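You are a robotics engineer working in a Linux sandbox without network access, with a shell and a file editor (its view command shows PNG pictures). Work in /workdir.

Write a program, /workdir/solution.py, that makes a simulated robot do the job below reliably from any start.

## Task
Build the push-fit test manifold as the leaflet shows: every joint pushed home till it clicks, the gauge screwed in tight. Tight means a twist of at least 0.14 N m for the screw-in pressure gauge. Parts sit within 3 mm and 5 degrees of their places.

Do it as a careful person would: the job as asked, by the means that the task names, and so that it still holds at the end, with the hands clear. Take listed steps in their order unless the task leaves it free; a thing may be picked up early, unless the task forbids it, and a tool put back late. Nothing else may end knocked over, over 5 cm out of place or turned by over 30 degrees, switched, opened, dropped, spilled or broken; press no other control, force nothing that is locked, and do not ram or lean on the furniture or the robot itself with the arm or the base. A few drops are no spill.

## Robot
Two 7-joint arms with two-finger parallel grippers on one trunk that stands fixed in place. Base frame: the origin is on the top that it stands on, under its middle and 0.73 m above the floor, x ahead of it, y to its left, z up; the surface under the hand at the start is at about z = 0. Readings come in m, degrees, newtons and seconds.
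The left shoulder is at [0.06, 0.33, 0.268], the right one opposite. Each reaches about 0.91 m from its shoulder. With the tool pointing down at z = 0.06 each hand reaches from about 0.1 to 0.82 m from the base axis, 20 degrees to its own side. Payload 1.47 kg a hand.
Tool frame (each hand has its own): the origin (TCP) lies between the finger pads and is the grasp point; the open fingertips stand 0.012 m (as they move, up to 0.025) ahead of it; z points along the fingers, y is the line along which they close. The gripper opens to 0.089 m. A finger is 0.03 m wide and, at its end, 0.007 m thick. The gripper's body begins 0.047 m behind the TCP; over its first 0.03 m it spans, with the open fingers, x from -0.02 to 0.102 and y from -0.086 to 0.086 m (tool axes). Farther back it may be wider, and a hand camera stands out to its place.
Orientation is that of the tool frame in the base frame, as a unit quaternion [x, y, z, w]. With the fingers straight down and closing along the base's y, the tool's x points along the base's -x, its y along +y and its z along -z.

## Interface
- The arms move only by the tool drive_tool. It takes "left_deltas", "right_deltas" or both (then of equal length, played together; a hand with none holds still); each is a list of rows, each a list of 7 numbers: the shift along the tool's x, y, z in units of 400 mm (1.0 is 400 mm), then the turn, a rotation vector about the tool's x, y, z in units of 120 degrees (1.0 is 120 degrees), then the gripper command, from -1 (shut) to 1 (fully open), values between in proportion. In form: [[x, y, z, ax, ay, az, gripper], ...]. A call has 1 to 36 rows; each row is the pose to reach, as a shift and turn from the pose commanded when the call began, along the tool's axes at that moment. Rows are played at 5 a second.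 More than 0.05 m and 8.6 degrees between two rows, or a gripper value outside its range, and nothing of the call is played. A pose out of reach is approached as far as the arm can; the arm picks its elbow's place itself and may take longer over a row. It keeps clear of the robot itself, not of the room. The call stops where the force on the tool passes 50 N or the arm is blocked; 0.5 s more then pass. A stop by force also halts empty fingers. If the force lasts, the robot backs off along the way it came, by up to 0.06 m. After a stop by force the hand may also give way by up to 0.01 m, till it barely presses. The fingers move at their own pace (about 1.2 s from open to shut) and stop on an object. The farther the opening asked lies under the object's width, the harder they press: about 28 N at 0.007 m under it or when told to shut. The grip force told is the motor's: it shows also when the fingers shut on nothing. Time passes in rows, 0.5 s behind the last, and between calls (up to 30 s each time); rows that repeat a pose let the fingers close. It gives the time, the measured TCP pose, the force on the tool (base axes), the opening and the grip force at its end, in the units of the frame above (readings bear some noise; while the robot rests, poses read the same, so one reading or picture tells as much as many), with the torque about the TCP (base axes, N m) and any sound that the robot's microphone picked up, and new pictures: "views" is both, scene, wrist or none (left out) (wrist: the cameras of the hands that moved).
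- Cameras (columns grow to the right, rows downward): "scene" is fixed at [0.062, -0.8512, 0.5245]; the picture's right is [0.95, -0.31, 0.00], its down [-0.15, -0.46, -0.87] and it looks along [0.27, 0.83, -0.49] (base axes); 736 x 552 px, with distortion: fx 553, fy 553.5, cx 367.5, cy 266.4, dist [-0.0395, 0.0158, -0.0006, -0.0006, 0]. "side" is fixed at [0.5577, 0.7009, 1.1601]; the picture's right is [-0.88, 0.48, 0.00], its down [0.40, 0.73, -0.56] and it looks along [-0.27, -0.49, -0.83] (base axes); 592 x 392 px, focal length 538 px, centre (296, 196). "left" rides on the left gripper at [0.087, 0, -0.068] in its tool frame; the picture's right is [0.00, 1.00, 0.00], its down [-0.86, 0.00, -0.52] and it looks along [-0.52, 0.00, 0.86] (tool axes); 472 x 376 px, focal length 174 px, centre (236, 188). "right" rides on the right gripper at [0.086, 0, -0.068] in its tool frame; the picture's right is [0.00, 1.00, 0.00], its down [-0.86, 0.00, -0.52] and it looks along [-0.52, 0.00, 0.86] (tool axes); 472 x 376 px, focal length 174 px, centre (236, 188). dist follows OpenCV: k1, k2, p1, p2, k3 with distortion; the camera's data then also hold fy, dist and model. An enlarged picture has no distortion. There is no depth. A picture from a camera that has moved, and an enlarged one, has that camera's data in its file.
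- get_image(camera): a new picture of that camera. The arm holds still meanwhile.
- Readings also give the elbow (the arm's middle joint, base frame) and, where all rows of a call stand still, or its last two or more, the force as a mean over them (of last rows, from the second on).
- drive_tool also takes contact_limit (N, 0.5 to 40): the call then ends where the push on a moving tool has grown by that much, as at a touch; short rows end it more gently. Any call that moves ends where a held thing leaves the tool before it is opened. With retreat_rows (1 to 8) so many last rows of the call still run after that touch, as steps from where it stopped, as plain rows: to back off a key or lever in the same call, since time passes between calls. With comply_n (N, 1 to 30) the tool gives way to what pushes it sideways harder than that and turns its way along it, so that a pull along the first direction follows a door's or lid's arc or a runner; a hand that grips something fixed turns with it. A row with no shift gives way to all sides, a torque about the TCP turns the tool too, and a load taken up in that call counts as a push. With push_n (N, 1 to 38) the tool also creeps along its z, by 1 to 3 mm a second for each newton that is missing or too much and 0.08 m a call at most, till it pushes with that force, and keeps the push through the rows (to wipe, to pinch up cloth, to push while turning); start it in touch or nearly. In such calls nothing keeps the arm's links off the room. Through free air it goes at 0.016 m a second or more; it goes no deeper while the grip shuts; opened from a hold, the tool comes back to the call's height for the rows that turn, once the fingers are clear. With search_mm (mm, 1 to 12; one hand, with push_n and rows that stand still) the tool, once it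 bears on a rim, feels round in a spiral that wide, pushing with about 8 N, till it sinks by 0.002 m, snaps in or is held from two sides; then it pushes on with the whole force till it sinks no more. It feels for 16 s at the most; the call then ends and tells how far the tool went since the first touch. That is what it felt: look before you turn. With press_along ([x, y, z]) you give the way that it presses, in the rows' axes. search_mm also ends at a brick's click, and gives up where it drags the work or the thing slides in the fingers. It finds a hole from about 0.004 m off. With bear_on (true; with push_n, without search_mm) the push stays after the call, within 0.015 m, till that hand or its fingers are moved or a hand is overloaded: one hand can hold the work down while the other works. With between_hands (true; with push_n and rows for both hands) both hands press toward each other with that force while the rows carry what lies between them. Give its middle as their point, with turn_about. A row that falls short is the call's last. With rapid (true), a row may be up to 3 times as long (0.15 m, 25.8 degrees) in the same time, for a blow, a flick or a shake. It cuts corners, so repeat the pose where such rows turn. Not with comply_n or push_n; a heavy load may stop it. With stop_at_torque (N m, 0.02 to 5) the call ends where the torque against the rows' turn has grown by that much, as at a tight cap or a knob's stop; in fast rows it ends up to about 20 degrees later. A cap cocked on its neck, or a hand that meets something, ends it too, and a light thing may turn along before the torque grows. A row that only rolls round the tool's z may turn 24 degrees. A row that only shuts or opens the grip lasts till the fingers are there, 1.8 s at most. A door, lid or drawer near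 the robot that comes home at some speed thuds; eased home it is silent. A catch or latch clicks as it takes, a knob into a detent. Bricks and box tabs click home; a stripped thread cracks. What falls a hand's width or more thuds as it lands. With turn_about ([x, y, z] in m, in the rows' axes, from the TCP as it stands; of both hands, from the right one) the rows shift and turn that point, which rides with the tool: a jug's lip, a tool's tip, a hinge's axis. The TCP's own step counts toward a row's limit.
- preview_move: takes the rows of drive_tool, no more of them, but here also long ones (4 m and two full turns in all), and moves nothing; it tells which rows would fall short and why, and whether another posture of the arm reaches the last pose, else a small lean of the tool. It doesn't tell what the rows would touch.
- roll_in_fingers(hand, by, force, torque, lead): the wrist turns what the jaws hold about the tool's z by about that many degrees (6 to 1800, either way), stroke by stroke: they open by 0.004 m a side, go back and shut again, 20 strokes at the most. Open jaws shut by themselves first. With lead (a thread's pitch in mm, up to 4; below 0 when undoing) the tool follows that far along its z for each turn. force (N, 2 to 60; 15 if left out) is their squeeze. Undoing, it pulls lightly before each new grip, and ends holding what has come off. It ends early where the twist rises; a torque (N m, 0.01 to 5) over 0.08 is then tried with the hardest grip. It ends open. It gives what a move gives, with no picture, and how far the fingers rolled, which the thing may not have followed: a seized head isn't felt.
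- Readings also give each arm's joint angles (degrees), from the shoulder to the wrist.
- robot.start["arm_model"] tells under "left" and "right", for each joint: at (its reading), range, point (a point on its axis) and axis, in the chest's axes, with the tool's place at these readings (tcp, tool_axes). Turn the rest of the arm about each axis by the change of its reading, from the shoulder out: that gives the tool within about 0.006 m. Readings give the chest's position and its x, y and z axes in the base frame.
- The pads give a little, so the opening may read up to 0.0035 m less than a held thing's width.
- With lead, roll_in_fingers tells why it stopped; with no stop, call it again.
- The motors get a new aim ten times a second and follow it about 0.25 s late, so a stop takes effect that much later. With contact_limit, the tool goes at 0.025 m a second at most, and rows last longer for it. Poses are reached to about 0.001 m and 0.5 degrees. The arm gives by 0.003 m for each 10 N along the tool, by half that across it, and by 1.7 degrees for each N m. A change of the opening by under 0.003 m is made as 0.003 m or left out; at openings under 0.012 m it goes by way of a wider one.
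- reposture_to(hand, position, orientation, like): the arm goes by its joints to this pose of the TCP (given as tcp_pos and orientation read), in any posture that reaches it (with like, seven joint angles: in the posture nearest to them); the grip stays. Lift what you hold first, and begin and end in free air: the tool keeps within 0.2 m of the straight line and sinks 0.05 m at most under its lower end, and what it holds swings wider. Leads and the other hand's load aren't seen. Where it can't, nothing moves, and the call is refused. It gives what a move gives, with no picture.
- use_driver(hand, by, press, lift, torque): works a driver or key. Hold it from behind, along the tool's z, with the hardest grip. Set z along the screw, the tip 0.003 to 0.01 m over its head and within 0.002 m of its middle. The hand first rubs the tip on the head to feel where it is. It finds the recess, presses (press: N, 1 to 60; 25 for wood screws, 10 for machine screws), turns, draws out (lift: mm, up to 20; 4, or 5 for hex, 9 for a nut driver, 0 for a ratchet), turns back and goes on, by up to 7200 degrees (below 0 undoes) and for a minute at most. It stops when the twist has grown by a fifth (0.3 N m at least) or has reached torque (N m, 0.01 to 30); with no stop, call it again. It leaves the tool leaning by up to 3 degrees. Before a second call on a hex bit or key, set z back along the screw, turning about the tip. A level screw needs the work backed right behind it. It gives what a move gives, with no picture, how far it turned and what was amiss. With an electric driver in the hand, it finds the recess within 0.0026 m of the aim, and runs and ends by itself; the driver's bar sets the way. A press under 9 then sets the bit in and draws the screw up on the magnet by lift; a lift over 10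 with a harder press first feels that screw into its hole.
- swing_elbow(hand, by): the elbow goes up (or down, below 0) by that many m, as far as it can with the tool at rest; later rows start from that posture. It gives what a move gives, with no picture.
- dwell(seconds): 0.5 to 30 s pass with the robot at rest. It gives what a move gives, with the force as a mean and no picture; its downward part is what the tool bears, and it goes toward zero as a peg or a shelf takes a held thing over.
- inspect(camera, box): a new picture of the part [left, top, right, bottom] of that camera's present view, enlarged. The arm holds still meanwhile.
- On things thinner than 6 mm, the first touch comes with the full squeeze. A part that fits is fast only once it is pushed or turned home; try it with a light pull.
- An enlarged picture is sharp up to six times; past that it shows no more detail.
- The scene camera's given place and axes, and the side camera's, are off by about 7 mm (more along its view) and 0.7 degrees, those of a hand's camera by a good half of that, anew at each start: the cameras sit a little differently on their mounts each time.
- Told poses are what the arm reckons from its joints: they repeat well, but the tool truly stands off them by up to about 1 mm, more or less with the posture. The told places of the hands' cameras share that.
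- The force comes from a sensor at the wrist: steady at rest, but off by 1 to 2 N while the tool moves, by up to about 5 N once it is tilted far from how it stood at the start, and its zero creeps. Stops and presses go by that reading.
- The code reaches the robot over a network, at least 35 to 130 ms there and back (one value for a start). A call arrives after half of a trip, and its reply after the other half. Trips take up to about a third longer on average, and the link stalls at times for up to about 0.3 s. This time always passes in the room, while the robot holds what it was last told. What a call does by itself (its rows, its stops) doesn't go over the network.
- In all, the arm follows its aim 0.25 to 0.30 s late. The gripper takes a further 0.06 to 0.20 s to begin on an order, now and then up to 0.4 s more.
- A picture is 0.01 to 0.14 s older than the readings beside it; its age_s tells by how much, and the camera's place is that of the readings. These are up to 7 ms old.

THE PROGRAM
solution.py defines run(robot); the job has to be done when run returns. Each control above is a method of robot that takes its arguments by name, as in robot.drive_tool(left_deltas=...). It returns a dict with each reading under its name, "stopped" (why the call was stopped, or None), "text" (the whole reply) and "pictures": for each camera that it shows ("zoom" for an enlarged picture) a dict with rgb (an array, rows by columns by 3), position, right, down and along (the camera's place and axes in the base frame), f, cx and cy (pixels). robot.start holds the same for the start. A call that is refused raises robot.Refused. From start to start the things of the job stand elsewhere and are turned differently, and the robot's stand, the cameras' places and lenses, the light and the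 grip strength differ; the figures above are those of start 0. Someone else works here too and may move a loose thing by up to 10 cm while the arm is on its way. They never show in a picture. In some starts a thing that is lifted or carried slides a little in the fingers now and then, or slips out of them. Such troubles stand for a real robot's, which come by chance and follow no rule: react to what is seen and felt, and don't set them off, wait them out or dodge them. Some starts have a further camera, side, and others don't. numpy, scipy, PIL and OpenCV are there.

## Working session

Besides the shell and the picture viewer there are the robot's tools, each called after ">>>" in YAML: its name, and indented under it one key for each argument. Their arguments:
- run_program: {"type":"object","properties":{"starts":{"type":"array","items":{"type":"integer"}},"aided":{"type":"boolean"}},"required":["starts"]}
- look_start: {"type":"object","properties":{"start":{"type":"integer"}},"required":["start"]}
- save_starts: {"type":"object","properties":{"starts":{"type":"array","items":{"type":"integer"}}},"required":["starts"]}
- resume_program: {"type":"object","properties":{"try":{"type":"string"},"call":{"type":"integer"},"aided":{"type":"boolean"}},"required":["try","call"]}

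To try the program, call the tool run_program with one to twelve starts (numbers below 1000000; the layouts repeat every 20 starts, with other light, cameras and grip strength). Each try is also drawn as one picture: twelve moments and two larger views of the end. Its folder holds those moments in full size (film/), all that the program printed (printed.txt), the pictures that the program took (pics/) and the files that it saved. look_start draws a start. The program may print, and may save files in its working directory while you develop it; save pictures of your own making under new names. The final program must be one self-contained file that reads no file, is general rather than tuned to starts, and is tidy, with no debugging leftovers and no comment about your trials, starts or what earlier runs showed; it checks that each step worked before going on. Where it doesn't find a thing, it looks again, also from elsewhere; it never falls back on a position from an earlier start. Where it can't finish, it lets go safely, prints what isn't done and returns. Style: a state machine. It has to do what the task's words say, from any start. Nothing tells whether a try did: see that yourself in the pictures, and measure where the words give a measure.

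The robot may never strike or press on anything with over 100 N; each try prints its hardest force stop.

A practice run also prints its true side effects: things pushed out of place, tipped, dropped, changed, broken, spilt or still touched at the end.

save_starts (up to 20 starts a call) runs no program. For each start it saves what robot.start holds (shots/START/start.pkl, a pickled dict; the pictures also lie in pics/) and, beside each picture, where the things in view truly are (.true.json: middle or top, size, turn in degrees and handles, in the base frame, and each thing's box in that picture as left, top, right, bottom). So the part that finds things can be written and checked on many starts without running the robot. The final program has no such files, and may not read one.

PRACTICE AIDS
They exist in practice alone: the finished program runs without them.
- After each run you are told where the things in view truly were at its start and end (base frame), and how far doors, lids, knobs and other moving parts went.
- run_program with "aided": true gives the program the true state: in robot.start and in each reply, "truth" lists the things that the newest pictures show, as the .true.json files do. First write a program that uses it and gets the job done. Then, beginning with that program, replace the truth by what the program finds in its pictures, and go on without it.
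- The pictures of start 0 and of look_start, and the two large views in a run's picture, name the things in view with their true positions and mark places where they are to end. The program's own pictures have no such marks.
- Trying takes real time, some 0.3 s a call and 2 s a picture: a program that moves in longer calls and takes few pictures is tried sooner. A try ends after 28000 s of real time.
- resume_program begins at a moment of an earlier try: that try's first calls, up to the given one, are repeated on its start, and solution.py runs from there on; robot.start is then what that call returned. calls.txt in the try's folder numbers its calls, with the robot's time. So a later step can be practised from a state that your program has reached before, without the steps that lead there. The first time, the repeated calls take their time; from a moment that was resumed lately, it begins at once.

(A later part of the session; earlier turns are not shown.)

```bash
cd /workdir; mkdir -p tools view; cat > tools/m1.py <<'E'
import pickle,numpy as np,json,glob,cv2
for s in range(20):
    d=pickle.load(open(f'shots/{s}/start.pkl','rb'))
    t=json.load(open(f'shots/{s}/pics/000_scene.true.json'))
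    print(s,d['left_tcp_pos'],d['right_tcp_pos'],d['left_orientation'],d['right_orientation'],d['chest position'],d['pictures']['scene']['position'],list(d['pictures']))
    for x in t['things']: print('    ',x['name'][:26].ljust(26),x['centre'],x['size'],x['yaw'],x['tilt'])
for k in range(4):
    ims=[]
    for s in range(k*6,min(20,k*6+6)):
        d=pickle.load(open(f'shots/{s}/start.pkl','rb'))
        im=d['pictures']['scene']['rgb'][:,:,::-1].copy()
        im=cv2.resize(im,(736,552))
        cv2.putText(im,str(s),(10,30),0,1,(0,255,255),2)
        ims.append(im)
    while len(ims)<6: ims.append(ims[0]*0)
    cv2.imwrite(f'view/scenes{k}.png',np.vstack([np.hstack(ims[:3]),np.hstack(ims[3:])]))
E
python3 tools/m1.py
```

```text
0 [0.4114, 0.2129, 0.2691] [0.3866, -0.0647, 0.291] [0.0, 1.0, 0.0, 0.0] [0.001, 1.0, 0.0, 0.001] [0.0001, 0.0, 0.2679] [ 0.062  -0.8512  0.5245] ['scene', 'right', 'left', 'side']
     red-taped copper pipe      [0.345, 0.385, 0.07] [0.015, 0.015, 0.13] -90.0 0
     blue-taped copper pipe     [0.345, 0.325, 0.043] [0.015, 0.015, 0.075] -90.0 0
     green-taped copper pipe    [0.265, 0.385, 0.055] [0.015, 0.015, 0.1] -90.0 0
     push-fit gauge fitting     [0.376, -0.017, 0.013] [0.027, 0.027, 0.041] -160.0 95
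     screw-in pressure gauge    [0.425, -0.101, 0.022] [0.05, 0.05, 0.043] -178.0 0
     push-fit relief valve      [0.221, -0.437, 0.012] [0.027, 0.027, 0.068] -83.0 92
     push-fit shut-off valve    [0.388, -0.221, 0.016] [0.027, 0.037, 0.074] 93.0 96
     yellow-taped copper pipe   [0.384, 0.142, 0.008] [0.015, 0.015, 0.06] -45.0 90
     push-fit stop end          [0.091, -0.231, 0.016] [0.027, 0.027, 0.031] -59.0 0
     leaflet                    [0.551, 0.174, 0.133] [0.42, 0.193, 0.265] -84.0 0
1 [0.467, 0.2297, 0.2676] [0.4375, -0.1507, 0.2665] [0.0, 1.0, 0.0, 0.0] [0.001, 1.0, 0.0, 0.0] [-0.0001, 0.0, 0.2681] [ 0.3686 -0.7369  0.793 ] ['scene', 'right', 'left', 'side']
     red-taped copper pipe      [0.395, 0.335, 0.07] [0.015, 0.015, 0.13] -90.0 0
     blue-taped copper pipe     [0.395, 0.275, 0.043] [0.015, 0.015, 0.075] -90.0 0
     green-taped copper pipe    [0.315, 0.335, 0.055] [0.015, 0.015, 0.1] -90.0 0
     push-fit gauge fitting     [0.387, -0.06, 0.013] [0.027, 0.027, 0.041] 164.0 95
     screw-in pressure gauge    [0.375, 0.019, 0.022] [0.05, 0.05, 0.043] -140.0 0
     push-fit relief valve      [0.222, -0.113, 0.012] [0.027, 0.027, 0.068] -163.0 92
     push-fit shut-off valve    [0.239, -0.395, 0.011] [0.027, 0.037, 0.074] -160.0 90
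     yellow-taped copper pipe   [0.428, 0.401, 0.008] [0.015, 0.015, 0.06] 100.0 90
     push-fit stop end          [0.439, -0.145, 0.016] [0.027, 0.027, 0.031] -35.0 0
     leaflet                    [0.624, 0.0, 0.133] [0.42, 0.193, 0.265] -90.0 0
2 [0.3549, 0.1664, 0.3522] [0.3783, -0.1017, 0.3191] [0.0, 1.0, 0.0, 0.0] [0.001, 1.0, 0.0, 0.0] [-0.0, 0.0002, 0.2681] [-0.1843  0.3556  0.8701] ['scene', 'right', 'left', 'side']
     red-taped copper pipe      [0.345, 0.335, 0.07] [0.015, 0.015, 0.13] -90.0 0
     blue-taped copper pipe     [0.345, 0.275, 0.043] [0.015, 0.015, 0.075] -90.0 0
     green-taped copper pipe    [0.265, 0.335, 0.055] [0.015, 0.015, 0.1] -90.0 0
     push-fit gauge fitting     [0.353, -0.096, 0.013] [0.027, 0.027, 0.041] 163.0 95
     screw-in pressure gauge    [0.369, -0.359, 0.027] [0.05, 0.05, 0.043] 166.0 0
     push-fit relief valve      [0.425, -0.417, 0.012] [0.027, 0.027, 0.068] 54.0 92
     push-fit shut-off valve    [0.376, 0.026, 0.011] [0.027, 0.037, 0.074] -177.0 90
     yellow-taped copper pipe   [0.183, 0.168, 0.008] [0.015, 0.015, 0.06] 142.0 90
     push-fit stop end          [0.174, -0.248, 0.016] [0.027, 0.027, 0.031] -56.0 0
     leaflet                    [0.57, 0.015, 0.133] [0.42, 0.193, 0.265] -89.0 0
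3 [0.4203, 0.1946, 0.2848] [0.4403, -0.142, 0.2826] [0.0, 1.0, 0.0, 0.0] [0.0, 1.0, 0.0, 0.0] [-0.0001, -0.0001, 0.268] [-0.2964 -0.5407  1.2083] ['scene', 'right', 'left', 'side']
     red-taped copper pipe      [0.295, 0.335, 0.07] [0.015, 0.015, 0.13] -90.0 0
     blue-taped copper pipe     [0.295, 0.275, 0.043] [0.015, 0.015, 0.075] -90.0 0
     green-taped copper pipe    [0.215, 0.335, 0.055] [0.015, 0.015, 0.1] -90.0 0
     push-fit gauge fitting     [0.159, -0.278, 0.013] [0.027, 0.027, 0.041] 168.0 90
     screw-in pressure gauge    [0.348, -0.11, 0.022] [0.05, 0.05, 0.043] 70.0 0
     push-fit relief valve      [0.138, -0.065, 0.012] [0.027, 0.027, 0.068] 152.0 92
     push-fit shut-off valve    [0.207, -0.378, 0.016] [0.027, 0.037, 0.074] -113.0 90
     yellow-taped copper pipe   [0.209, 0.415, 0.008] [0.015, 0.015, 0.06] -63.0 90
     push-fit stop end          [0.277, -0.108, 0.016] [0.027, 0.027, 0.031] 163.0 0
     leaflet                    [0.524, 0.0, 0.133] [0.42, 0.193, 0.265] -90.0 0
4 [0.3775, 0.2676, 0.3011] [0.3891, -0.0446, 0.2868] [0.001, 1.0, 0.0, -0.001] [0.001, 1.0, 0.0, 0.0] [-0.0, -0.0002, 0.268] [ 0.3245 -0.8142  0.6887] ['scene', 'right', 'left', 'side']
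     red-taped copper pipe      [0.295, 0.335, 0.07] [0.015, 0.015, 0.13] -90.0 0
     blue-taped copper pipe     [0.295, 0.275, 0.043] [0.015, 0.015, 0.075] -90.0 0
     green-taped copper pipe    [0.215, 0.335, 0.055] [0.015, 0.015, 0.1] -90.0 0
     push-fit gauge fitting     [0.2, -0.415, 0.018] [0.027, 0.027, 0.041] 69.0 95
     screw-in pressure gauge    [0.38, -0.278, 0.022] [0.05, 0.05, 0.043] -77.0 0
     push-fit relief valve      [0.4, -0.385, 0.012] [0.027, 0.027, 0.068] -72.0 92
     push-fit shut-off valve    [0.3, 0.111, 0.011] [0.027, 0.037, 0.074] 35.0 90
     yellow-taped copper pipe   [0.445, 0.281, 0.008] [0.015, 0.015, 0.06] -149.0 90
     push-fit stop end          [0.124, -0.07, 0.016] [0.027, 0.027, 0.031] 111.0 0
     leaflet                    [0.518, 0.003, 0.133] [0.42, 0.193, 0.265] -90.0 0
5 [0.3811, 0.262, 0.3238] [0.3741, -0.1146, 0.3564] [0.0, 1.0, 0.0, 0.0] [0.0, 1.0, -0.001, 0.0] [0.0001, 0.0001, 0.2679] [ 0.5862 -0.6422  0.8109] ['scene', 'right', 'left', 'side']
     red-taped copper pipe      [0.395, 0.335, 0.07] [0.015, 0.015, 0.13] -90.0 0
     blue-taped copper pipe     [0.395, 0.275, 0.043] [0.015, 0.015, 0.075] -90.0 0
     green-taped copper pipe    [0.315, 0.335, 0.055] [0.015, 0.015, 0.1] -90.0 0
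     push-fit gauge fitting     [0.228, -0.463, 0.013] [0.027, 0.027, 0.041] -123.0 95
     screw-in pressure gauge    [0.516, -0.377, 0.022] [0.05, 0.05, 0.043] -139.0 0
     push-fit relief valve      [0.476, -0.07, 0.012] [0.027, 0.027, 0.068] -16.0 92
     push-fit shut-off valve    [0.197, -0.111, 0.011] [0.027, 0.037, 0.074] -143.0 90
     yellow-taped copper pipe   [0.24, 0.135, 0.008] [0.015, 0.015, 0.06] -144.0 90
     push-fit stop end          [0.404, 0.034, 0.016] [0.027, 0.027, 0.031] -173.0 0
     leaflet                    [0.628, -0.031, 0.133] [0.42, 0.193, 0.265] -90.0 0
6 [0.3986, 0.2348, 0.2734] [0.379, -0.0996, 0.3415] [0.0, 1.0, 0.0, -0.001] [0.002, 1.0, 0.001, -0.001] [0.0, 0.0, 0.268] [-0.0024  0.4613  0.9167] ['scene', 'right', 'left', 'side']
     red-taped copper pipe      [0.295, 0.335, 0.07] [0.015, 0.015, 0.13] -90.0 0
     blue-taped copper pipe     [0.295, 0.275, 0.043] [0.015, 0.015, 0.075] -90.0 0
     green-taped copper pipe    [0.215, 0.335, 0.055] [0.015, 0.015, 0.1] -90.0 0
     push-fit gauge fitting     [0.289, -0.522, 0.013] [0.027, 0.027, 0.041] -167.0 95
     screw-in pressure gauge    [0.344, -0.23, 0.022] [0.05, 0.05, 0.043] 67.0 0
     push-fit relief valve      [0.277, -0.183, 0.013] [0.027, 0.027, 0.068] 96.0 94
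     push-fit shut-off valve    [0.292, 0.029, 0.011] [0.027, 0.037, 0.074] -150.0 90
     yellow-taped copper pipe   [0.147, 0.009, 0.008] [0.015, 0.015, 0.06] -3.0 90
     push-fit stop end          [0.06, -0.207, 0.016] [0.027, 0.027, 0.031] -133.0 0
     leaflet                    [0.523, 0.047, 0.133] [0.42, 0.193, 0.265] -88.0 0
7 [0.3853, 0.0665, 0.2823] [0.3234, -0.2209, 0.3628] [0.001, 1.0, 0.0, 0.0] [0.001, 1.0, 0.0, 0.0] [-0.0001, -0.0001, 0.2681] [ 0.2118 -0.7966  0.8412] ['scene', 'right', 'left', 'side']
     red-taped copper pipe      [0.345, 0.285, 0.07] [0.015, 0.015, 0.13] -90.0 0
     blue-taped copper pipe     [0.345, 0.225, 0.043] [0.015, 0.015, 0.075] -90.0 0
     green-taped copper pipe    [0.265, 0.285, 0.055] [0.015, 0.015, 0.1] -90.0 0
     push-fit gauge fitting     [0.411, -0.532, 0.013] [0.027, 0.027, 0.041] -95.0 95
     screw-in pressure gauge    [0.467, -0.315, 0.022] [0.05, 0.05, 0.043] 73.0 0
     push-fit relief valve      [0.377, -0.203, 0.012] [0.027, 0.027, 0.068] -166.0 92
     push-fit shut-off valve    [0.213, -0.277, 0.015] [0.027, 0.037, 0.074] 90.0 85
     yellow-taped copper pipe   [0.365, -0.079, 0.008] [0.015, 0.015, 0.06] -32.0 90
     push-fit stop end          [0.188, -0.376, 0.016] [0.027, 0.027, 0.031] -48.0 0
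     leaflet                    [0.578, -0.001, 0.133] [0.42, 0.193, 0.265] -91.0 0
8 [0.3817, 0.2604, 0.328] [0.3181, -0.0399, 0.3719] [0.0, 1.0, -0.002, -0.001] [0.0, 1.0, 0.0, 0.001] [0.0001, 0.0, 0.268] [-0.0456 -1.0399  0.6064] ['scene', 'right', 'left', 'side']
     red-taped copper pipe      [0.345, 0.385, 0.07] [0.015, 0.015, 0.13] -90.0 0
     blue-taped copper pipe     [0.345, 0.325, 0.043] [0.015, 0.015, 0.075] -90.0 0
     green-taped copper pipe    [0.265, 0.385, 0.055] [0.015, 0.015, 0.1] -90.0 0
     push-fit gauge fitting     [0.156, -0.04, 0.013] [0.027, 0.027, 0.041] 113.0 95
     screw-in pressure gauge    [0.3, -0.264, 0.027] [0.05, 0.05, 0.043] -30.0 0
     push-fit relief valve      [0.185, -0.248, 0.012] [0.027, 0.027, 0.068] -18.0 92
     push-fit shut-off valve    [0.171, 0.049, 0.011] [0.027, 0.037, 0.074] 140.0 90
     yellow-taped copper pipe   [0.384, 0.149, 0.008] [0.015, 0.015, 0.06] -177.0 90
     push-fit stop end          [0.438, -0.185, 0.016] [0.027, 0.027, 0.031] -174.0 0
     leaflet                    [0.573, 0.047, 0.133] [0.42, 0.193, 0.265] -88.0 0
9 [0.4995, 0.2571, 0.3183] [0.434, -0.33, 0.3182] [0.0, 1.0, -0.001, 0.0] [-0.001, 1.0, 0.0, 0.001] [-0.0, 0.0001, 0.2681] [-0.5788  0.9886  1.3445] ['scene', 'right', 'left', 'side']
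     red-taped copper pipe      [0.395, 0.335, 0.07] [0.015, 0.015, 0.13] -90.0 0
     blue-taped copper pipe     [0.395, 0.275, 0.043] [0.015, 0.015, 0.075] -90.0 0
     green-taped copper pipe    [0.315, 0.335, 0.055] [0.015, 0.015, 0.1] -90.0 0
     push-fit gauge fitting     [0.154, -0.234, 0.013] [0.027, 0.027, 0.041] -41.0 95
     screw-in pressure gauge    [0.167, -0.343, 0.022] [0.05, 0.05, 0.043] 169.0 0
     push-fit relief valve      [0.457, -0.266, 0.015] [0.027, 0.027, 0.068] 12.0 88
     push-fit shut-off valve    [0.482, -0.198, 0.011] [0.027, 0.037, 0.074] -40.0 90
     yellow-taped copper pipe   [0.435, 0.41, 0.008] [0.015, 0.015, 0.06] 119.0 90
     push-fit stop end          [0.157, -0.064, 0.016] [0.027, 0.027, 0.031] 12.0 0
     leaflet                    [0.583, 0.094, 0.133] [0.42, 0.193, 0.265] -85.0 0
10 [0.4052, 0.2237, 0.2883] [0.383, -0.0813, 0.3694] [0.0, 1.0, 0.0, 0.0] [0.001, 1.0, 0.0, 0.0] [0.0001, -0.0002, 0.2682] [-0.2901  0.5318  0.671 ] ['scene', 'right', 'left', 'side']
     red-taped copper pipe      [0.395, 0.435, 0.07] [0.015, 0.015, 0.13] -90.0 0
     blue-taped copper pipe     [0.395, 0.375, 0.043] [0.015, 0.015, 0.075] -90.0 0
     green-taped copper pipe    [0.315, 0.435, 0.055] [0.015, 0.015, 0.1] -90.0 0
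     push-fit gauge fitting     [0.486, -0.173, 0.013] [0.027, 0.027, 0.041] 118.0 95
     screw-in pressure gauge    [0.216, -0.097, 0.022] [0.05, 0.05, 0.043] 29.0 0
     push-fit relief valve      [0.569, -0.244, 0.012] [0.027, 0.027, 0.068] -109.0 92
     push-fit shut-off valve    [0.363, -0.359, 0.014] [0.027, 0.037, 0.074] -30.0 95
     yellow-taped copper pipe   [0.214, 0.415, 0.008] [0.015, 0.015, 0.06] 153.0 90
     push-fit stop end          [0.342, -0.229, 0.021] [0.027, 0.027, 0.031] -101.0 0
     leaflet                    [0.565, 0.209, 0.133] [0.42, 0.193, 0.265] -79.0 0
11 [0.4987, 0.4417, 0.3051] [0.3917, 0.0157, 0.3689] [0.001, 1.0, 0.0, 0.0] [0.001, 1.0, 0.0, 0.0] [-0.0002, -0.0001, 0.268] [0.3872 0.8136 0.7003] ['scene', 'right', 'left', 'side']
     red-taped copper pipe      [0.295, 0.335, 0.07] [0.015, 0.015, 0.13] -90.0 0
     blue-taped copper pipe     [0.295, 0.275, 0.043] [0.015, 0.015, 0.075] -90.0 0
     green-taped copper pipe    [0.215, 0.335, 0.055] [0.015, 0.015, 0.1] -90.0 0
     push-fit gauge fitting     [0.266, -0.334, 0.018] [0.027, 0.027, 0.041] 36.0 95
     screw-in pressure gauge    [0.293, -0.145, 0.022] [0.05, 0.05, 0.043] 46.0 0
     push-fit relief valve      [0.035, -0.164, 0.012] [0.027, 0.027, 0.068] -167.0 92
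     push-fit shut-off valve    [0.331, 0.154, 0.011] [0.027, 0.037, 0.074] 73.0 90
     yellow-taped copper pipe   [0.3, 0.418, 0.008] [0.015, 0.015, 0.06] 141.0 90
     push-fit stop end          [0.134, -0.067, 0.016] [0.027, 0.027, 0.031] 14.0 0
     leaflet                    [0.465, 0.074, 0.133] [0.42, 0.193, 0.265] -91.0 0
12 [0.2703, 0.671, 0.2905] [0.3855, -0.0711, 0.3539] [0.001, 1.0, 0.0, 0.0] [0.001, 1.0, 0.0, 0.0] [0.0, 0.0, 0.2682] [0.46   0.7008 0.9715] ['scene', 'right', 'left', 'side']
     red-taped copper pipe      [0.295, 0.435, 0.07] [0.015, 0.015, 0.13] -90.0 0
     blue-taped copper pipe     [0.295, 0.375, 0.043] [0.015, 0.015, 0.075] -90.0 0
     green-taped copper pipe    [0.215, 0.435, 0.055] [0.015, 0.015, 0.1] -90.0 0
     push-fit gauge fitting     [0.156, -0.094, 0.013] [0.027, 0.027, 0.041] -92.0 95
     screw-in pressure gauge    [0.036, -0.186, 0.022] [0.05, 0.05, 0.043] -167.0 0
     push-fit relief valve      [0.331, -0.297, 0.018] [0.027, 0.027, 0.068] 131.0 90
     push-fit shut-off valve    [0.214, -0.195, 0.019] [0.027, 0.037, 0.074] 114.0 90
     yellow-taped copper pipe   [0.275, 0.166, 0.008] [0.015, 0.015, 0.06] -13.0 90
     push-fit stop end          [0.192, -0.269, 0.021] [0.027, 0.027, 0.031] 43.0 0
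     leaflet                    [0.524, 0.1, 0.133] [0.42, 0.193, 0.265] -90.0 0
13 [0.3981, 0.2361, 0.3317] [0.3746, -0.1125, 0.3577] [0.0, 1.0, 0.0, 0.0] [0.0, 1.0, 0.0, 0.0] [0.0001, -0.0001, 0.2681] [ 0.2538 -0.7138  0.7261] ['scene', 'right', 'left', 'side']
     red-taped copper pipe      [0.395, 0.385, 0.07] [0.015, 0.015, 0.13] -90.0 0
     blue-taped copper pipe     [0.395, 0.325, 0.043] [0.015, 0.015, 0.075] -90.0 0
     green-taped copper pipe    [0.315, 0.385, 0.055] [0.015, 0.015, 0.1] -90.0 0
     push-fit gauge fitting     [0.596, -0.255, 0.013] [0.027, 0.027, 0.041] -17.0 95
     screw-in pressure gauge    [0.216, -0.304, 0.022] [0.05, 0.05, 0.043] -48.0 0
     push-fit relief valve      [0.45, -0.017, 0.013] [0.027, 0.027, 0.068] 23.0 94
     push-fit shut-off valve    [0.303, -0.156, 0.015] [0.027, 0.037, 0.074] 83.0 86
     yellow-taped copper pipe   [0.397, 0.115, 0.008] [0.015, 0.015, 0.06] 18.0 90
     push-fit stop end          [0.47, -0.109, 0.016] [0.027, 0.027, 0.031] 148.0 0
     leaflet                    [0.628, 0.005, 0.133] [0.42, 0.193, 0.265] -90.0 0
14 [0.3807, 0.2637, 0.355] [0.373, -0.1174, 0.3272] [0.0, 1.0, 0.001, -0.001] [-0.001, 1.0, 0.0, 0.0] [0.0001, 0.0, 0.2681] [-0.1492  0.295   0.9516] ['scene', 'right', 'left', 'side']
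     red-taped copper pipe      [0.345, 0.335, 0.07] [0.015, 0.015, 0.13] -90.0 0
     blue-taped copper pipe     [0.345, 0.275, 0.043] [0.015, 0.015, 0.075] -90.0 0
     green-taped copper pipe    [0.265, 0.335, 0.055] [0.015, 0.015, 0.1] -90.0 0
     push-fit gauge fitting     [0.403, -0.191, 0.013] [0.027, 0.027, 0.041] 74.0 95
     screw-in pressure gauge    [0.254, -0.412, 0.027] [0.05, 0.05, 0.043] -128.0 0
     push-fit relief valve      [0.321, -0.514, 0.012] [0.027, 0.027, 0.068] 57.0 92
     push-fit shut-off valve    [0.357, -0.131, 0.011] [0.027, 0.037, 0.074] -107.0 90
     yellow-taped copper pipe   [0.185, 0.353, 0.008] [0.015, 0.015, 0.06] -98.0 90
     push-fit stop end          [0.324, 0.061, 0.016] [0.027, 0.027, 0.031] -121.0 0
     leaflet                    [0.556, -0.05, 0.133] [0.42, 0.193, 0.265] -85.0 0
15 [0.4578, 0.2431, 0.282] [0.4301, -0.1704, 0.2724] [0.0, 1.0, 0.0, 0.0] [0.001, 1.0, 0.001, -0.001] [0.0001, 0.0001, 0.2681] [0.1083 0.8221 0.6369] ['scene', 'right', 'left', 'side']
     red-taped copper pipe      [0.395, 0.435, 0.07] [0.015, 0.015, 0.13] -90.0 0
     blue-taped copper pipe     [0.395, 0.375, 0.043] [0.015, 0.015, 0.075] -90.0 0
     green-taped copper pipe    [0.315, 0.435, 0.055] [0.015, 0.015, 0.1] -90.0 0
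     push-fit gauge fitting     [0.18, -0.236, 0.013] [0.027, 0.027, 0.041] 171.0 95
     screw-in pressure gauge    [0.501, -0.239, 0.022] [0.05, 0.05, 0.043] 14.0 0
     push-fit relief valve      [0.296, -0.24, 0.018] [0.027, 0.027, 0.068] -92.0 94
     push-fit shut-off valve    [0.488, -0.313, 0.011] [0.027, 0.037, 0.074] 123.0 90
     yellow-taped copper pipe   [0.428, 0.193, 0.008] [0.015, 0.015, 0.06] -58.0 90
     push-fit stop end          [0.177, -0.298, 0.016] [0.027, 0.027, 0.031] -110.0 0
     leaflet                    [0.604, 0.022, 0.133] [0.42, 0.193, 0.265] -92.0 0
16 [0.3693, 0.13, 0.3219] [0.349, -0.1776, 0.349] [0.0, 1.0, 0.0, 0.0] [0.0, 1.0, 0.0, 0.0] [-0.0, -0.0001, 0.268] [0.2165 0.8249 0.7111] ['scene', 'right', 'left', 'side']
     red-taped copper pipe      [0.295, 0.335, 0.07] [0.015, 0.015, 0.13] -90.0 0
     blue-taped copper pipe     [0.295, 0.275, 0.043] [0.015, 0.015, 0.075] -90.0 0
     green-taped copper pipe    [0.215, 0.335, 0.055] [0.015, 0.015, 0.1] -90.0 0
     push-fit gauge fitting     [0.142, -0.159, 0.013] [0.027, 0.027, 0.041] 135.0 95
     screw-in pressure gauge    [0.274, -0.141, 0.022] [0.05, 0.05, 0.043] 19.0 0
     push-fit relief valve      [0.248, -0.284, 0.018] [0.027, 0.027, 0.068] 22.0 94
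     push-fit shut-off valve    [0.419, -0.244, 0.011] [0.027, 0.037, 0.074] -142.0 90
     yellow-taped copper pipe   [0.233, 0.474, 0.008] [0.015, 0.015, 0.06] 139.0 90
     push-fit stop end          [0.268, -0.358, 0.021] [0.027, 0.027, 0.031] -180.0 0
     leaflet                    [0.492, 0.06, 0.133] [0.42, 0.193, 0.265] -92.0 0
17 [0.2628, 0.6749, 0.3492] [0.3873, -0.0569, 0.2987] [0.0, 1.0, -0.001, 0.0] [0.0, 1.0, 0.001, 0.0] [0.0, 0.0, 0.2679] [0.5381 1.0716 1.1455] ['scene', 'right', 'left', 'side']
     red-taped copper pipe      [0.395, 0.435, 0.07] [0.015, 0.015, 0.13] -90.0 0
     blue-taped copper pipe     [0.395, 0.375, 0.043] [0.015, 0.015, 0.075] -90.0 0
     green-taped copper pipe    [0.315, 0.435, 0.055] [0.015, 0.015, 0.1] -90.0 0
     push-fit gauge fitting     [0.374, -0.365, 0.013] [0.027, 0.027, 0.041] -18.0 90
     screw-in pressure gauge    [0.207, -0.138, 0.022] [0.05, 0.05, 0.043] 42.0 0
     push-fit relief valve      [0.295, -0.206, 0.016] [0.027, 0.027, 0.068] 90.0 92
     push-fit shut-off valve    [0.284, -0.341, 0.015] [0.027, 0.037, 0.074] -103.0 90
     yellow-taped copper pipe   [0.424, 0.521, 0.008] [0.015, 0.015, 0.06] -105.0 90
     push-fit stop end          [0.397, 0.066, 0.016] [0.027, 0.027, 0.031] -145.0 0
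     leaflet                    [0.578, 0.2, 0.133] [0.42, 0.193, 0.265] -83.0 0
18 [0.4492, 0.1129, 0.2662] [0.3861, -0.2549, 0.3022] [-0.001, 1.0, 0.0, 0.0] [0.0, 1.0, 0.0, 0.001] [0.0001, 0.0001, 0.2679] [-0.1534 -0.549   0.9088] ['scene', 'right', 'left', 'side']
     red-taped copper pipe      [0.295, 0.235, 0.07] [0.015, 0.015, 0.13] -90.0 0
     blue-taped copper pipe     [0.295, 0.175, 0.043] [0.015, 0.015, 0.075] -90.0 0
     green-taped copper pipe    [0.215, 0.235, 0.055] [0.015, 0.015, 0.1] -90.0 0
     push-fit gauge fitting     [0.369, -0.27, 0.013] [0.027, 0.027, 0.041] -91.0 95
     screw-in pressure gauge    [0.082, -0.089, 0.022] [0.05, 0.05, 0.043] 165.0 0
     push-fit relief valve      [0.062, -0.479, 0.012] [0.027, 0.027, 0.068] -153.0 92
     push-fit shut-off valve    [0.361, -0.096, 0.011] [0.027, 0.037, 0.074] -51.0 90
     yellow-taped copper pipe   [0.348, 0.054, 0.008] [0.015, 0.015, 0.06] -144.0 90
     push-fit stop end          [0.289, -0.403, 0.021] [0.027, 0.027, 0.031] 37.0 0
     leaflet                    [0.524, -0.1, 0.133] [0.42, 0.193, 0.265] -90.0 0
19 [0.3917, 0.2463, 0.3422] [0.3819, -0.0877, 0.3677] [0.0, 1.0, 0.0, 0.001] [0.001, 1.0, 0.0, 0.0] [-0.0001, 0.0001, 0.2681] [ 0.1239 -0.6937  0.6059] ['scene', 'right', 'left', 'side']
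     red-taped copper pipe      [0.395, 0.385, 0.07] [0.015, 0.015, 0.13] -90.0 0
     blue-taped copper pipe     [0.395, 0.325, 0.043] [0.015, 0.015, 0.075] -90.0 0
     green-taped copper pipe    [0.315, 0.385, 0.055] [0.015, 0.015, 0.1] -90.0 0
     push-fit gauge fitting     [0.514, -0.206, 0.013] [0.027, 0.027, 0.041] 100.0 95
     screw-in pressure gauge    [0.131, 0.04, 0.022] [0.05, 0.05, 0.043] -74.0 0
     push-fit relief valve      [0.557, -0.127, 0.012] [0.027, 0.027, 0.068] -67.0 92
     push-fit shut-off valve    [0.336, -0.181, 0.016] [0.027, 0.037, 0.074] 163.0 90
     yellow-taped copper pipe   [0.377, 0.124, 0.008] [0.015, 0.015, 0.06] -115.0 90
     push-fit stop end          [0.365, -0.257, 0.021] [0.027, 0.027, 0.031] 0.0 0
     leaflet                    [0.587, 0.168, 0.133] [0.42, 0.193, 0.265] -83.0 0
```

View /workdir/view/scenes0.png

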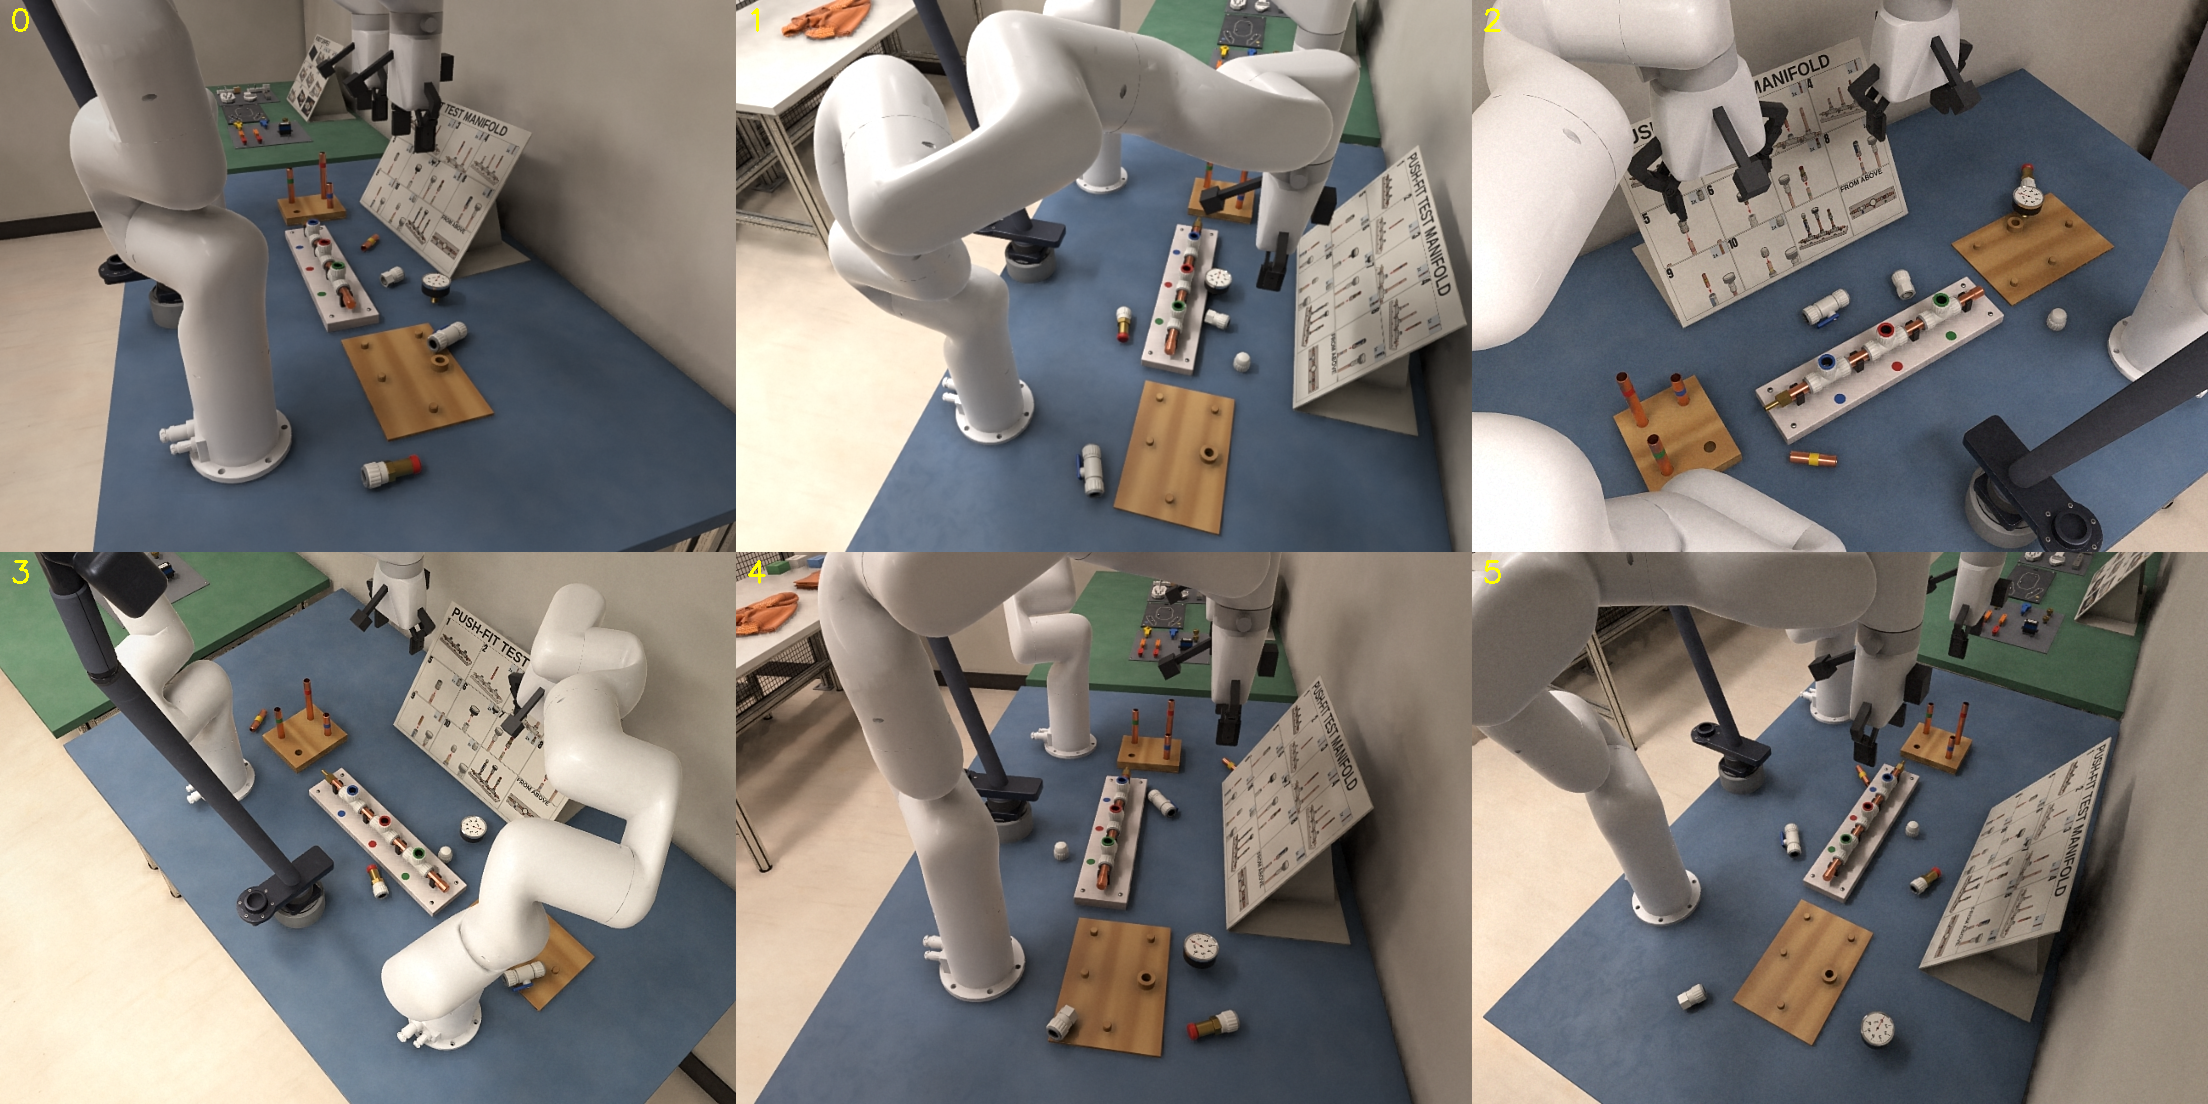

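View /workdir/view/scenes1.png

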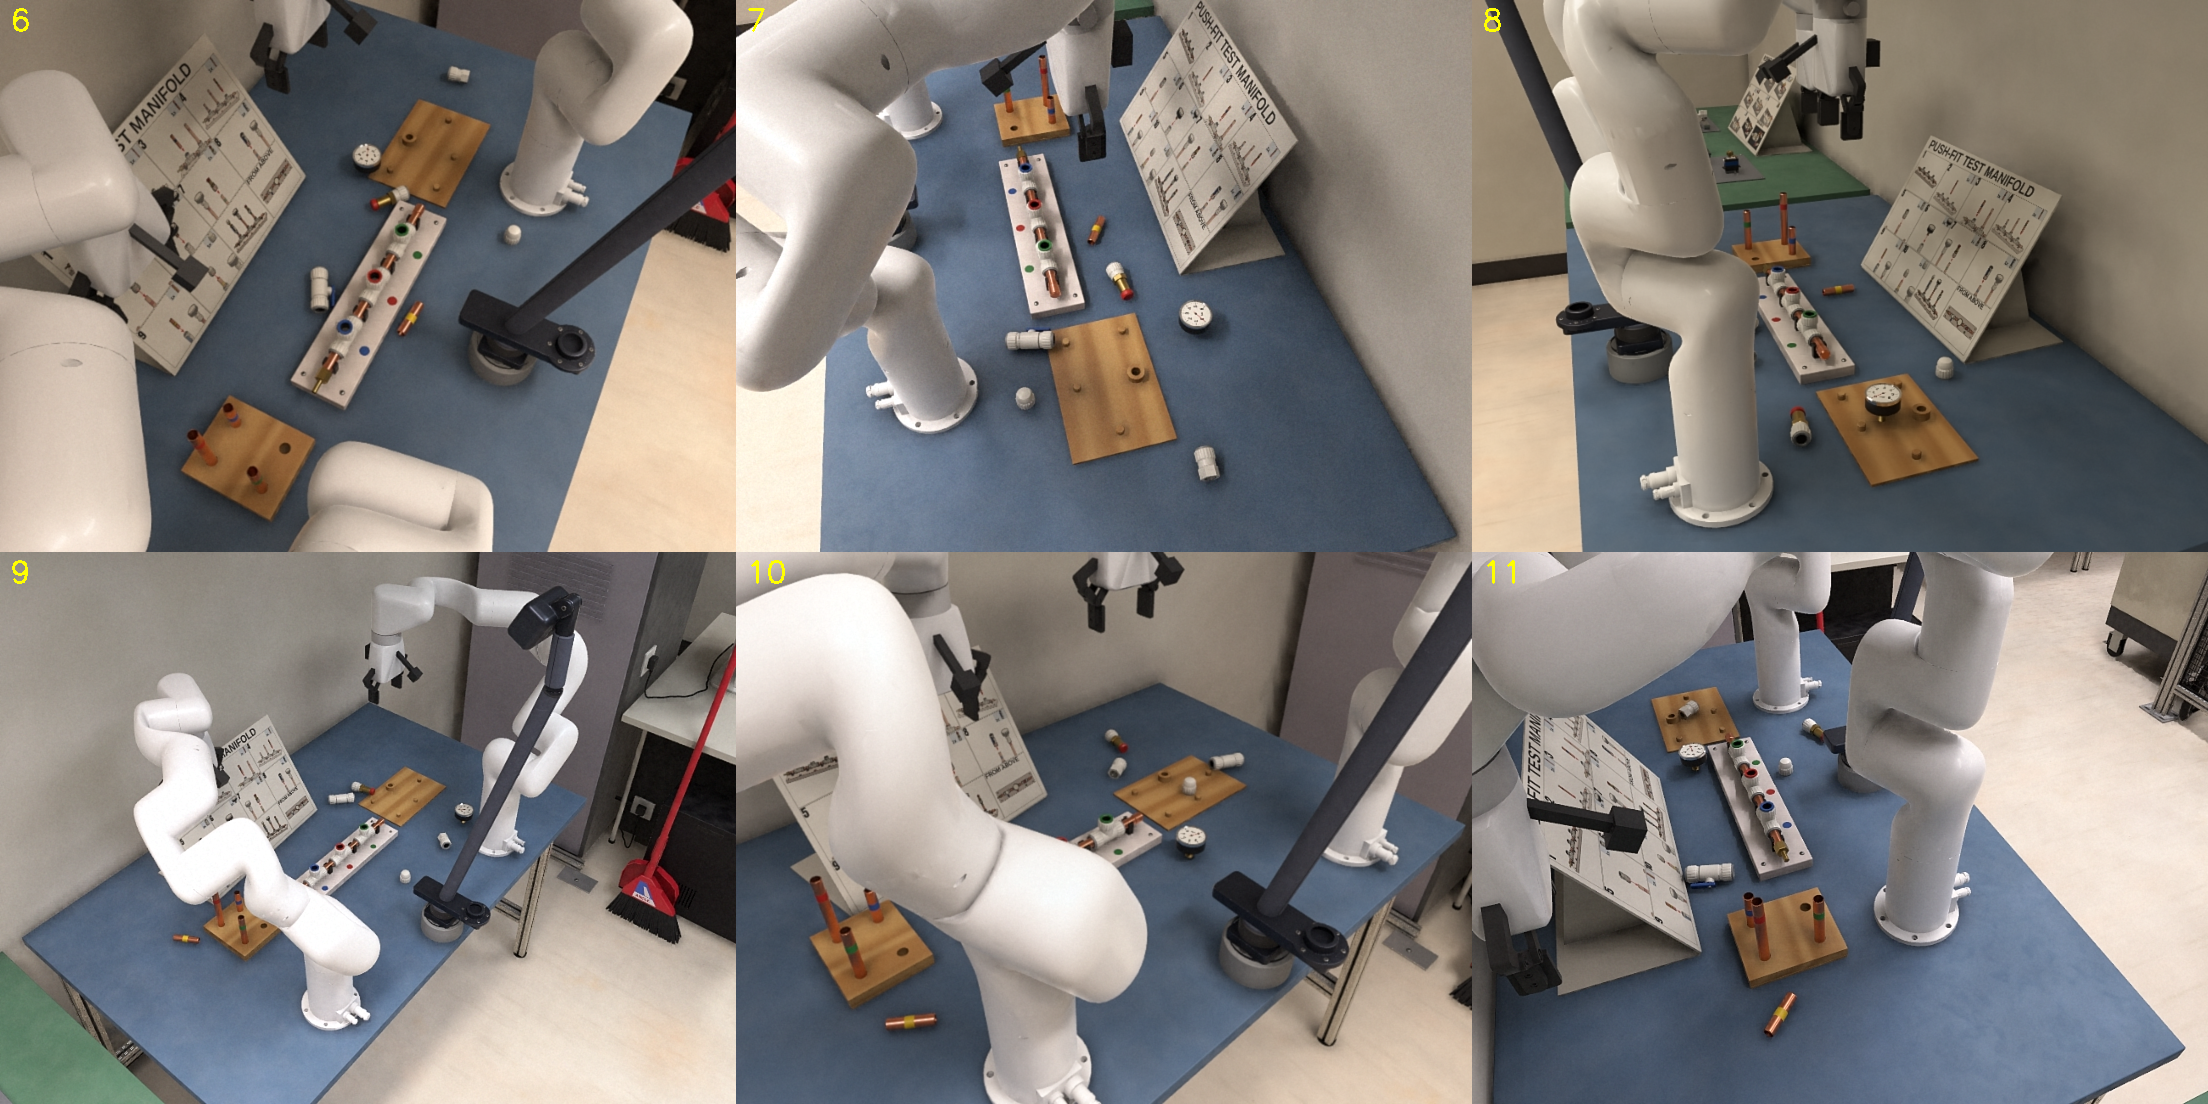

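View /workdir/view/scenes2.png

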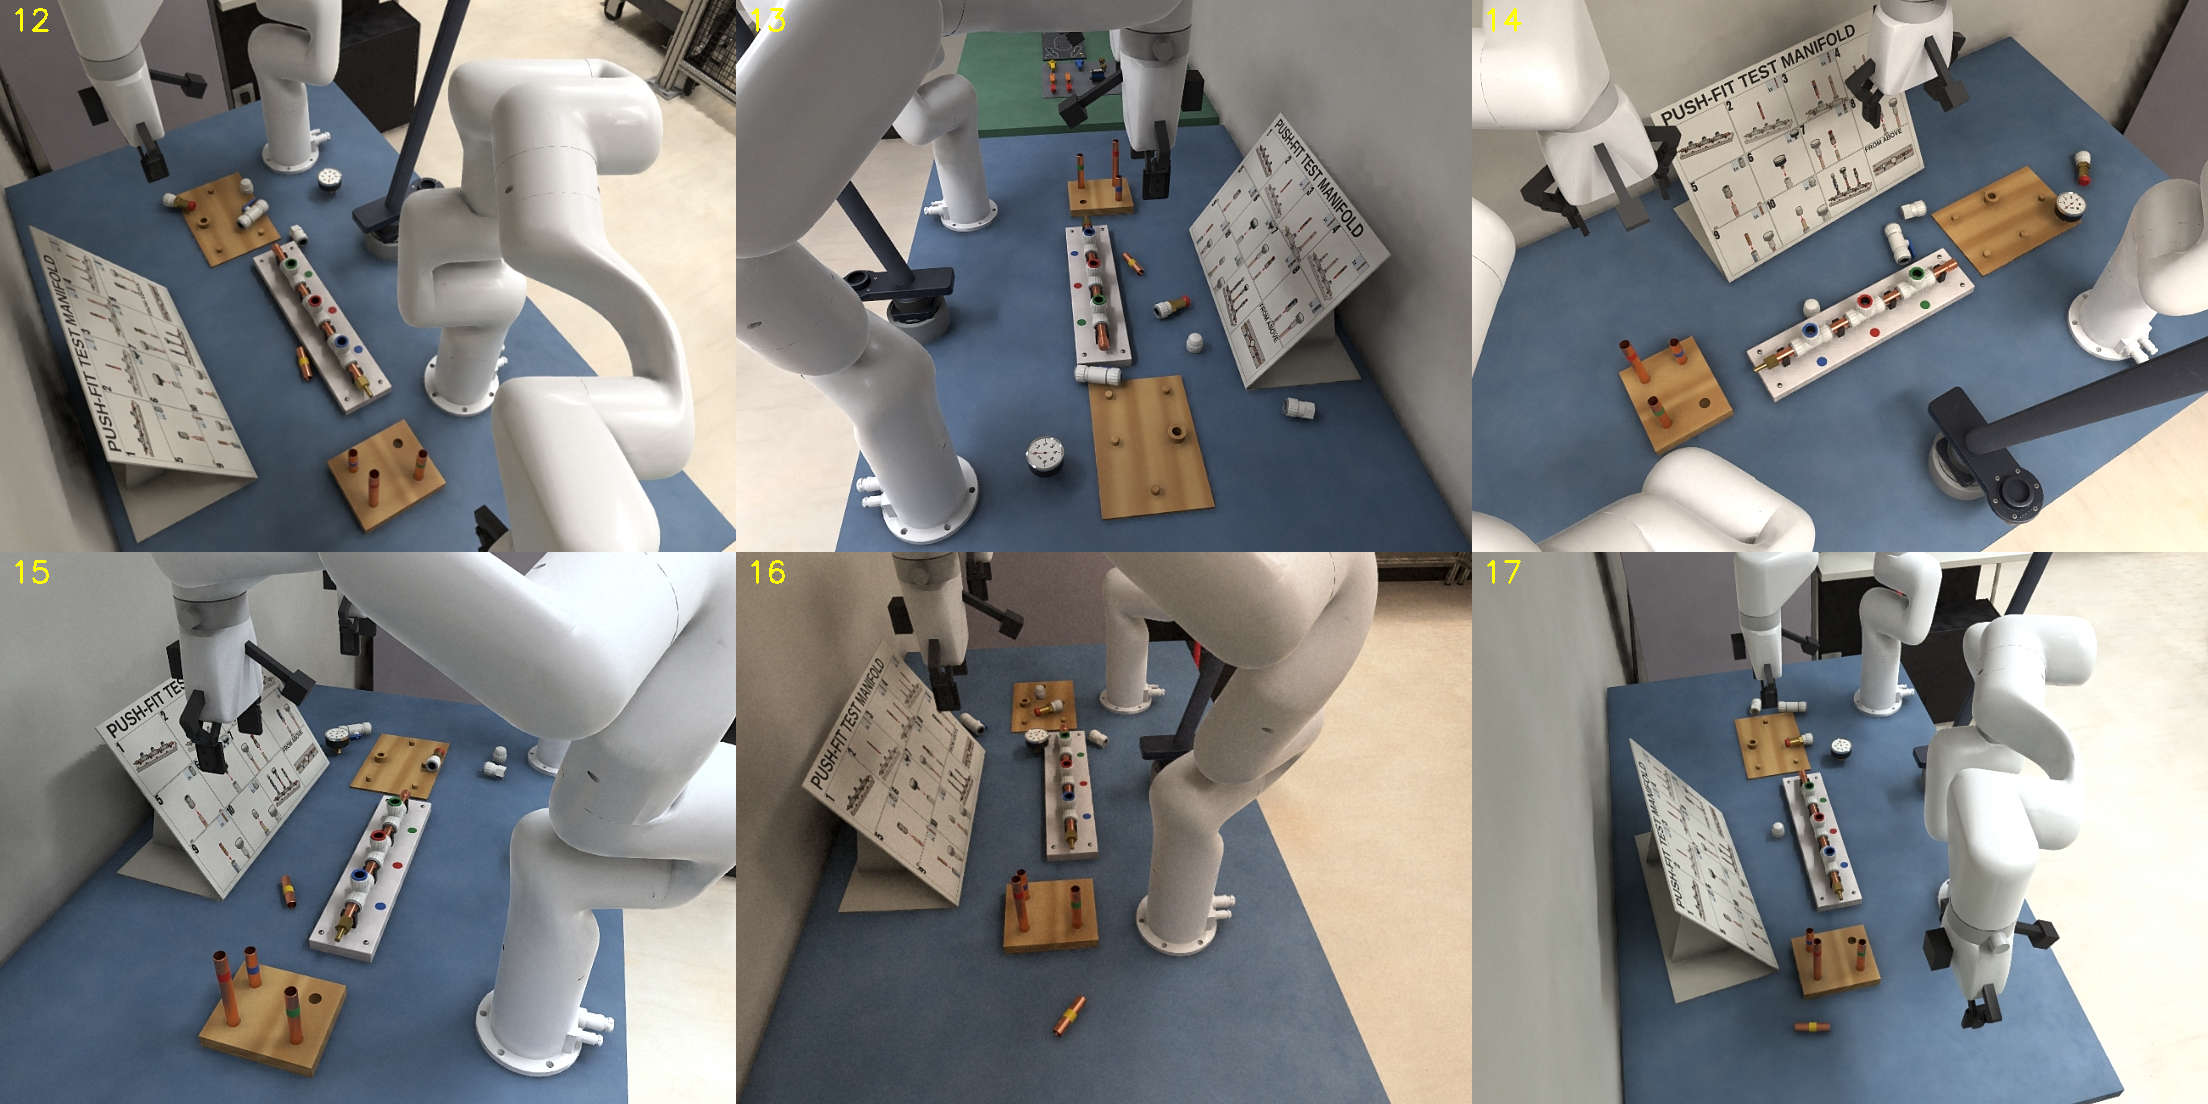

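```bash
cd /workdir; cat > solution.py <<'E'
import numpy as np, cv2
from scipy.spatial.transform import Rotation as Rot
def run(robot):
    st=robot.start
    def rows(r,h,p,R,g=1):
        p0=np.array(r[h+'_tcp_pos']);R0=Rot.from_quat(r[h+'_orientation'])
        d=R0.inv().apply(np.array(p)-p0); rv=(R0.inv()*R).as_rotvec(degrees=True)
        return [[*(d*k/20/0.4),*(rv*k/20/120),g] for k in range(1,21)]
    D=Rot.from_quat([0,1,0,0])
    r=robot.drive_tool(left_deltas=rows(st,'left',[0.3,0.62,0.35],D),right_deltas=rows(st,'right',[0.3,-0.5,0.35],D),views='scene')
    print(r['text'])
    print(r.keys())
    for i,b in enumerate([[170,0,490,290],[180,70,330,190],[290,30,440,150],[200,140,350,260],[320,90,470,210],[230,190,380,300]]):
        z=robot.inspect(camera='scene',box=b)
        print(z['text'],{k:v for k,v in z['pictures']['zoom'].items() if k!='rgb'},z['pictures']['zoom']['rgb'].shape)
    # hand camera on the leaflet
    R=Rot.from_euler('y',-25,degrees=True)*D
    r=robot.drive_tool(right_deltas=rows(r,'right',[0.36,-0.05,0.30],R),views='wrist')
    print(r['text'])
    for b in [[100,0,372,220],[120,0,240,100],[230,0,350,100],[120,80,240,180],[230,80,350,180]]:
        z=robot.inspect(camera='right',box=b)
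        print(z['text'],{k:v for k,v in z['pictures']['zoom'].items() if k!='rgb'},z['pictures']['zoom']['rgb'].shape)
E
```

```text
(no output)
```

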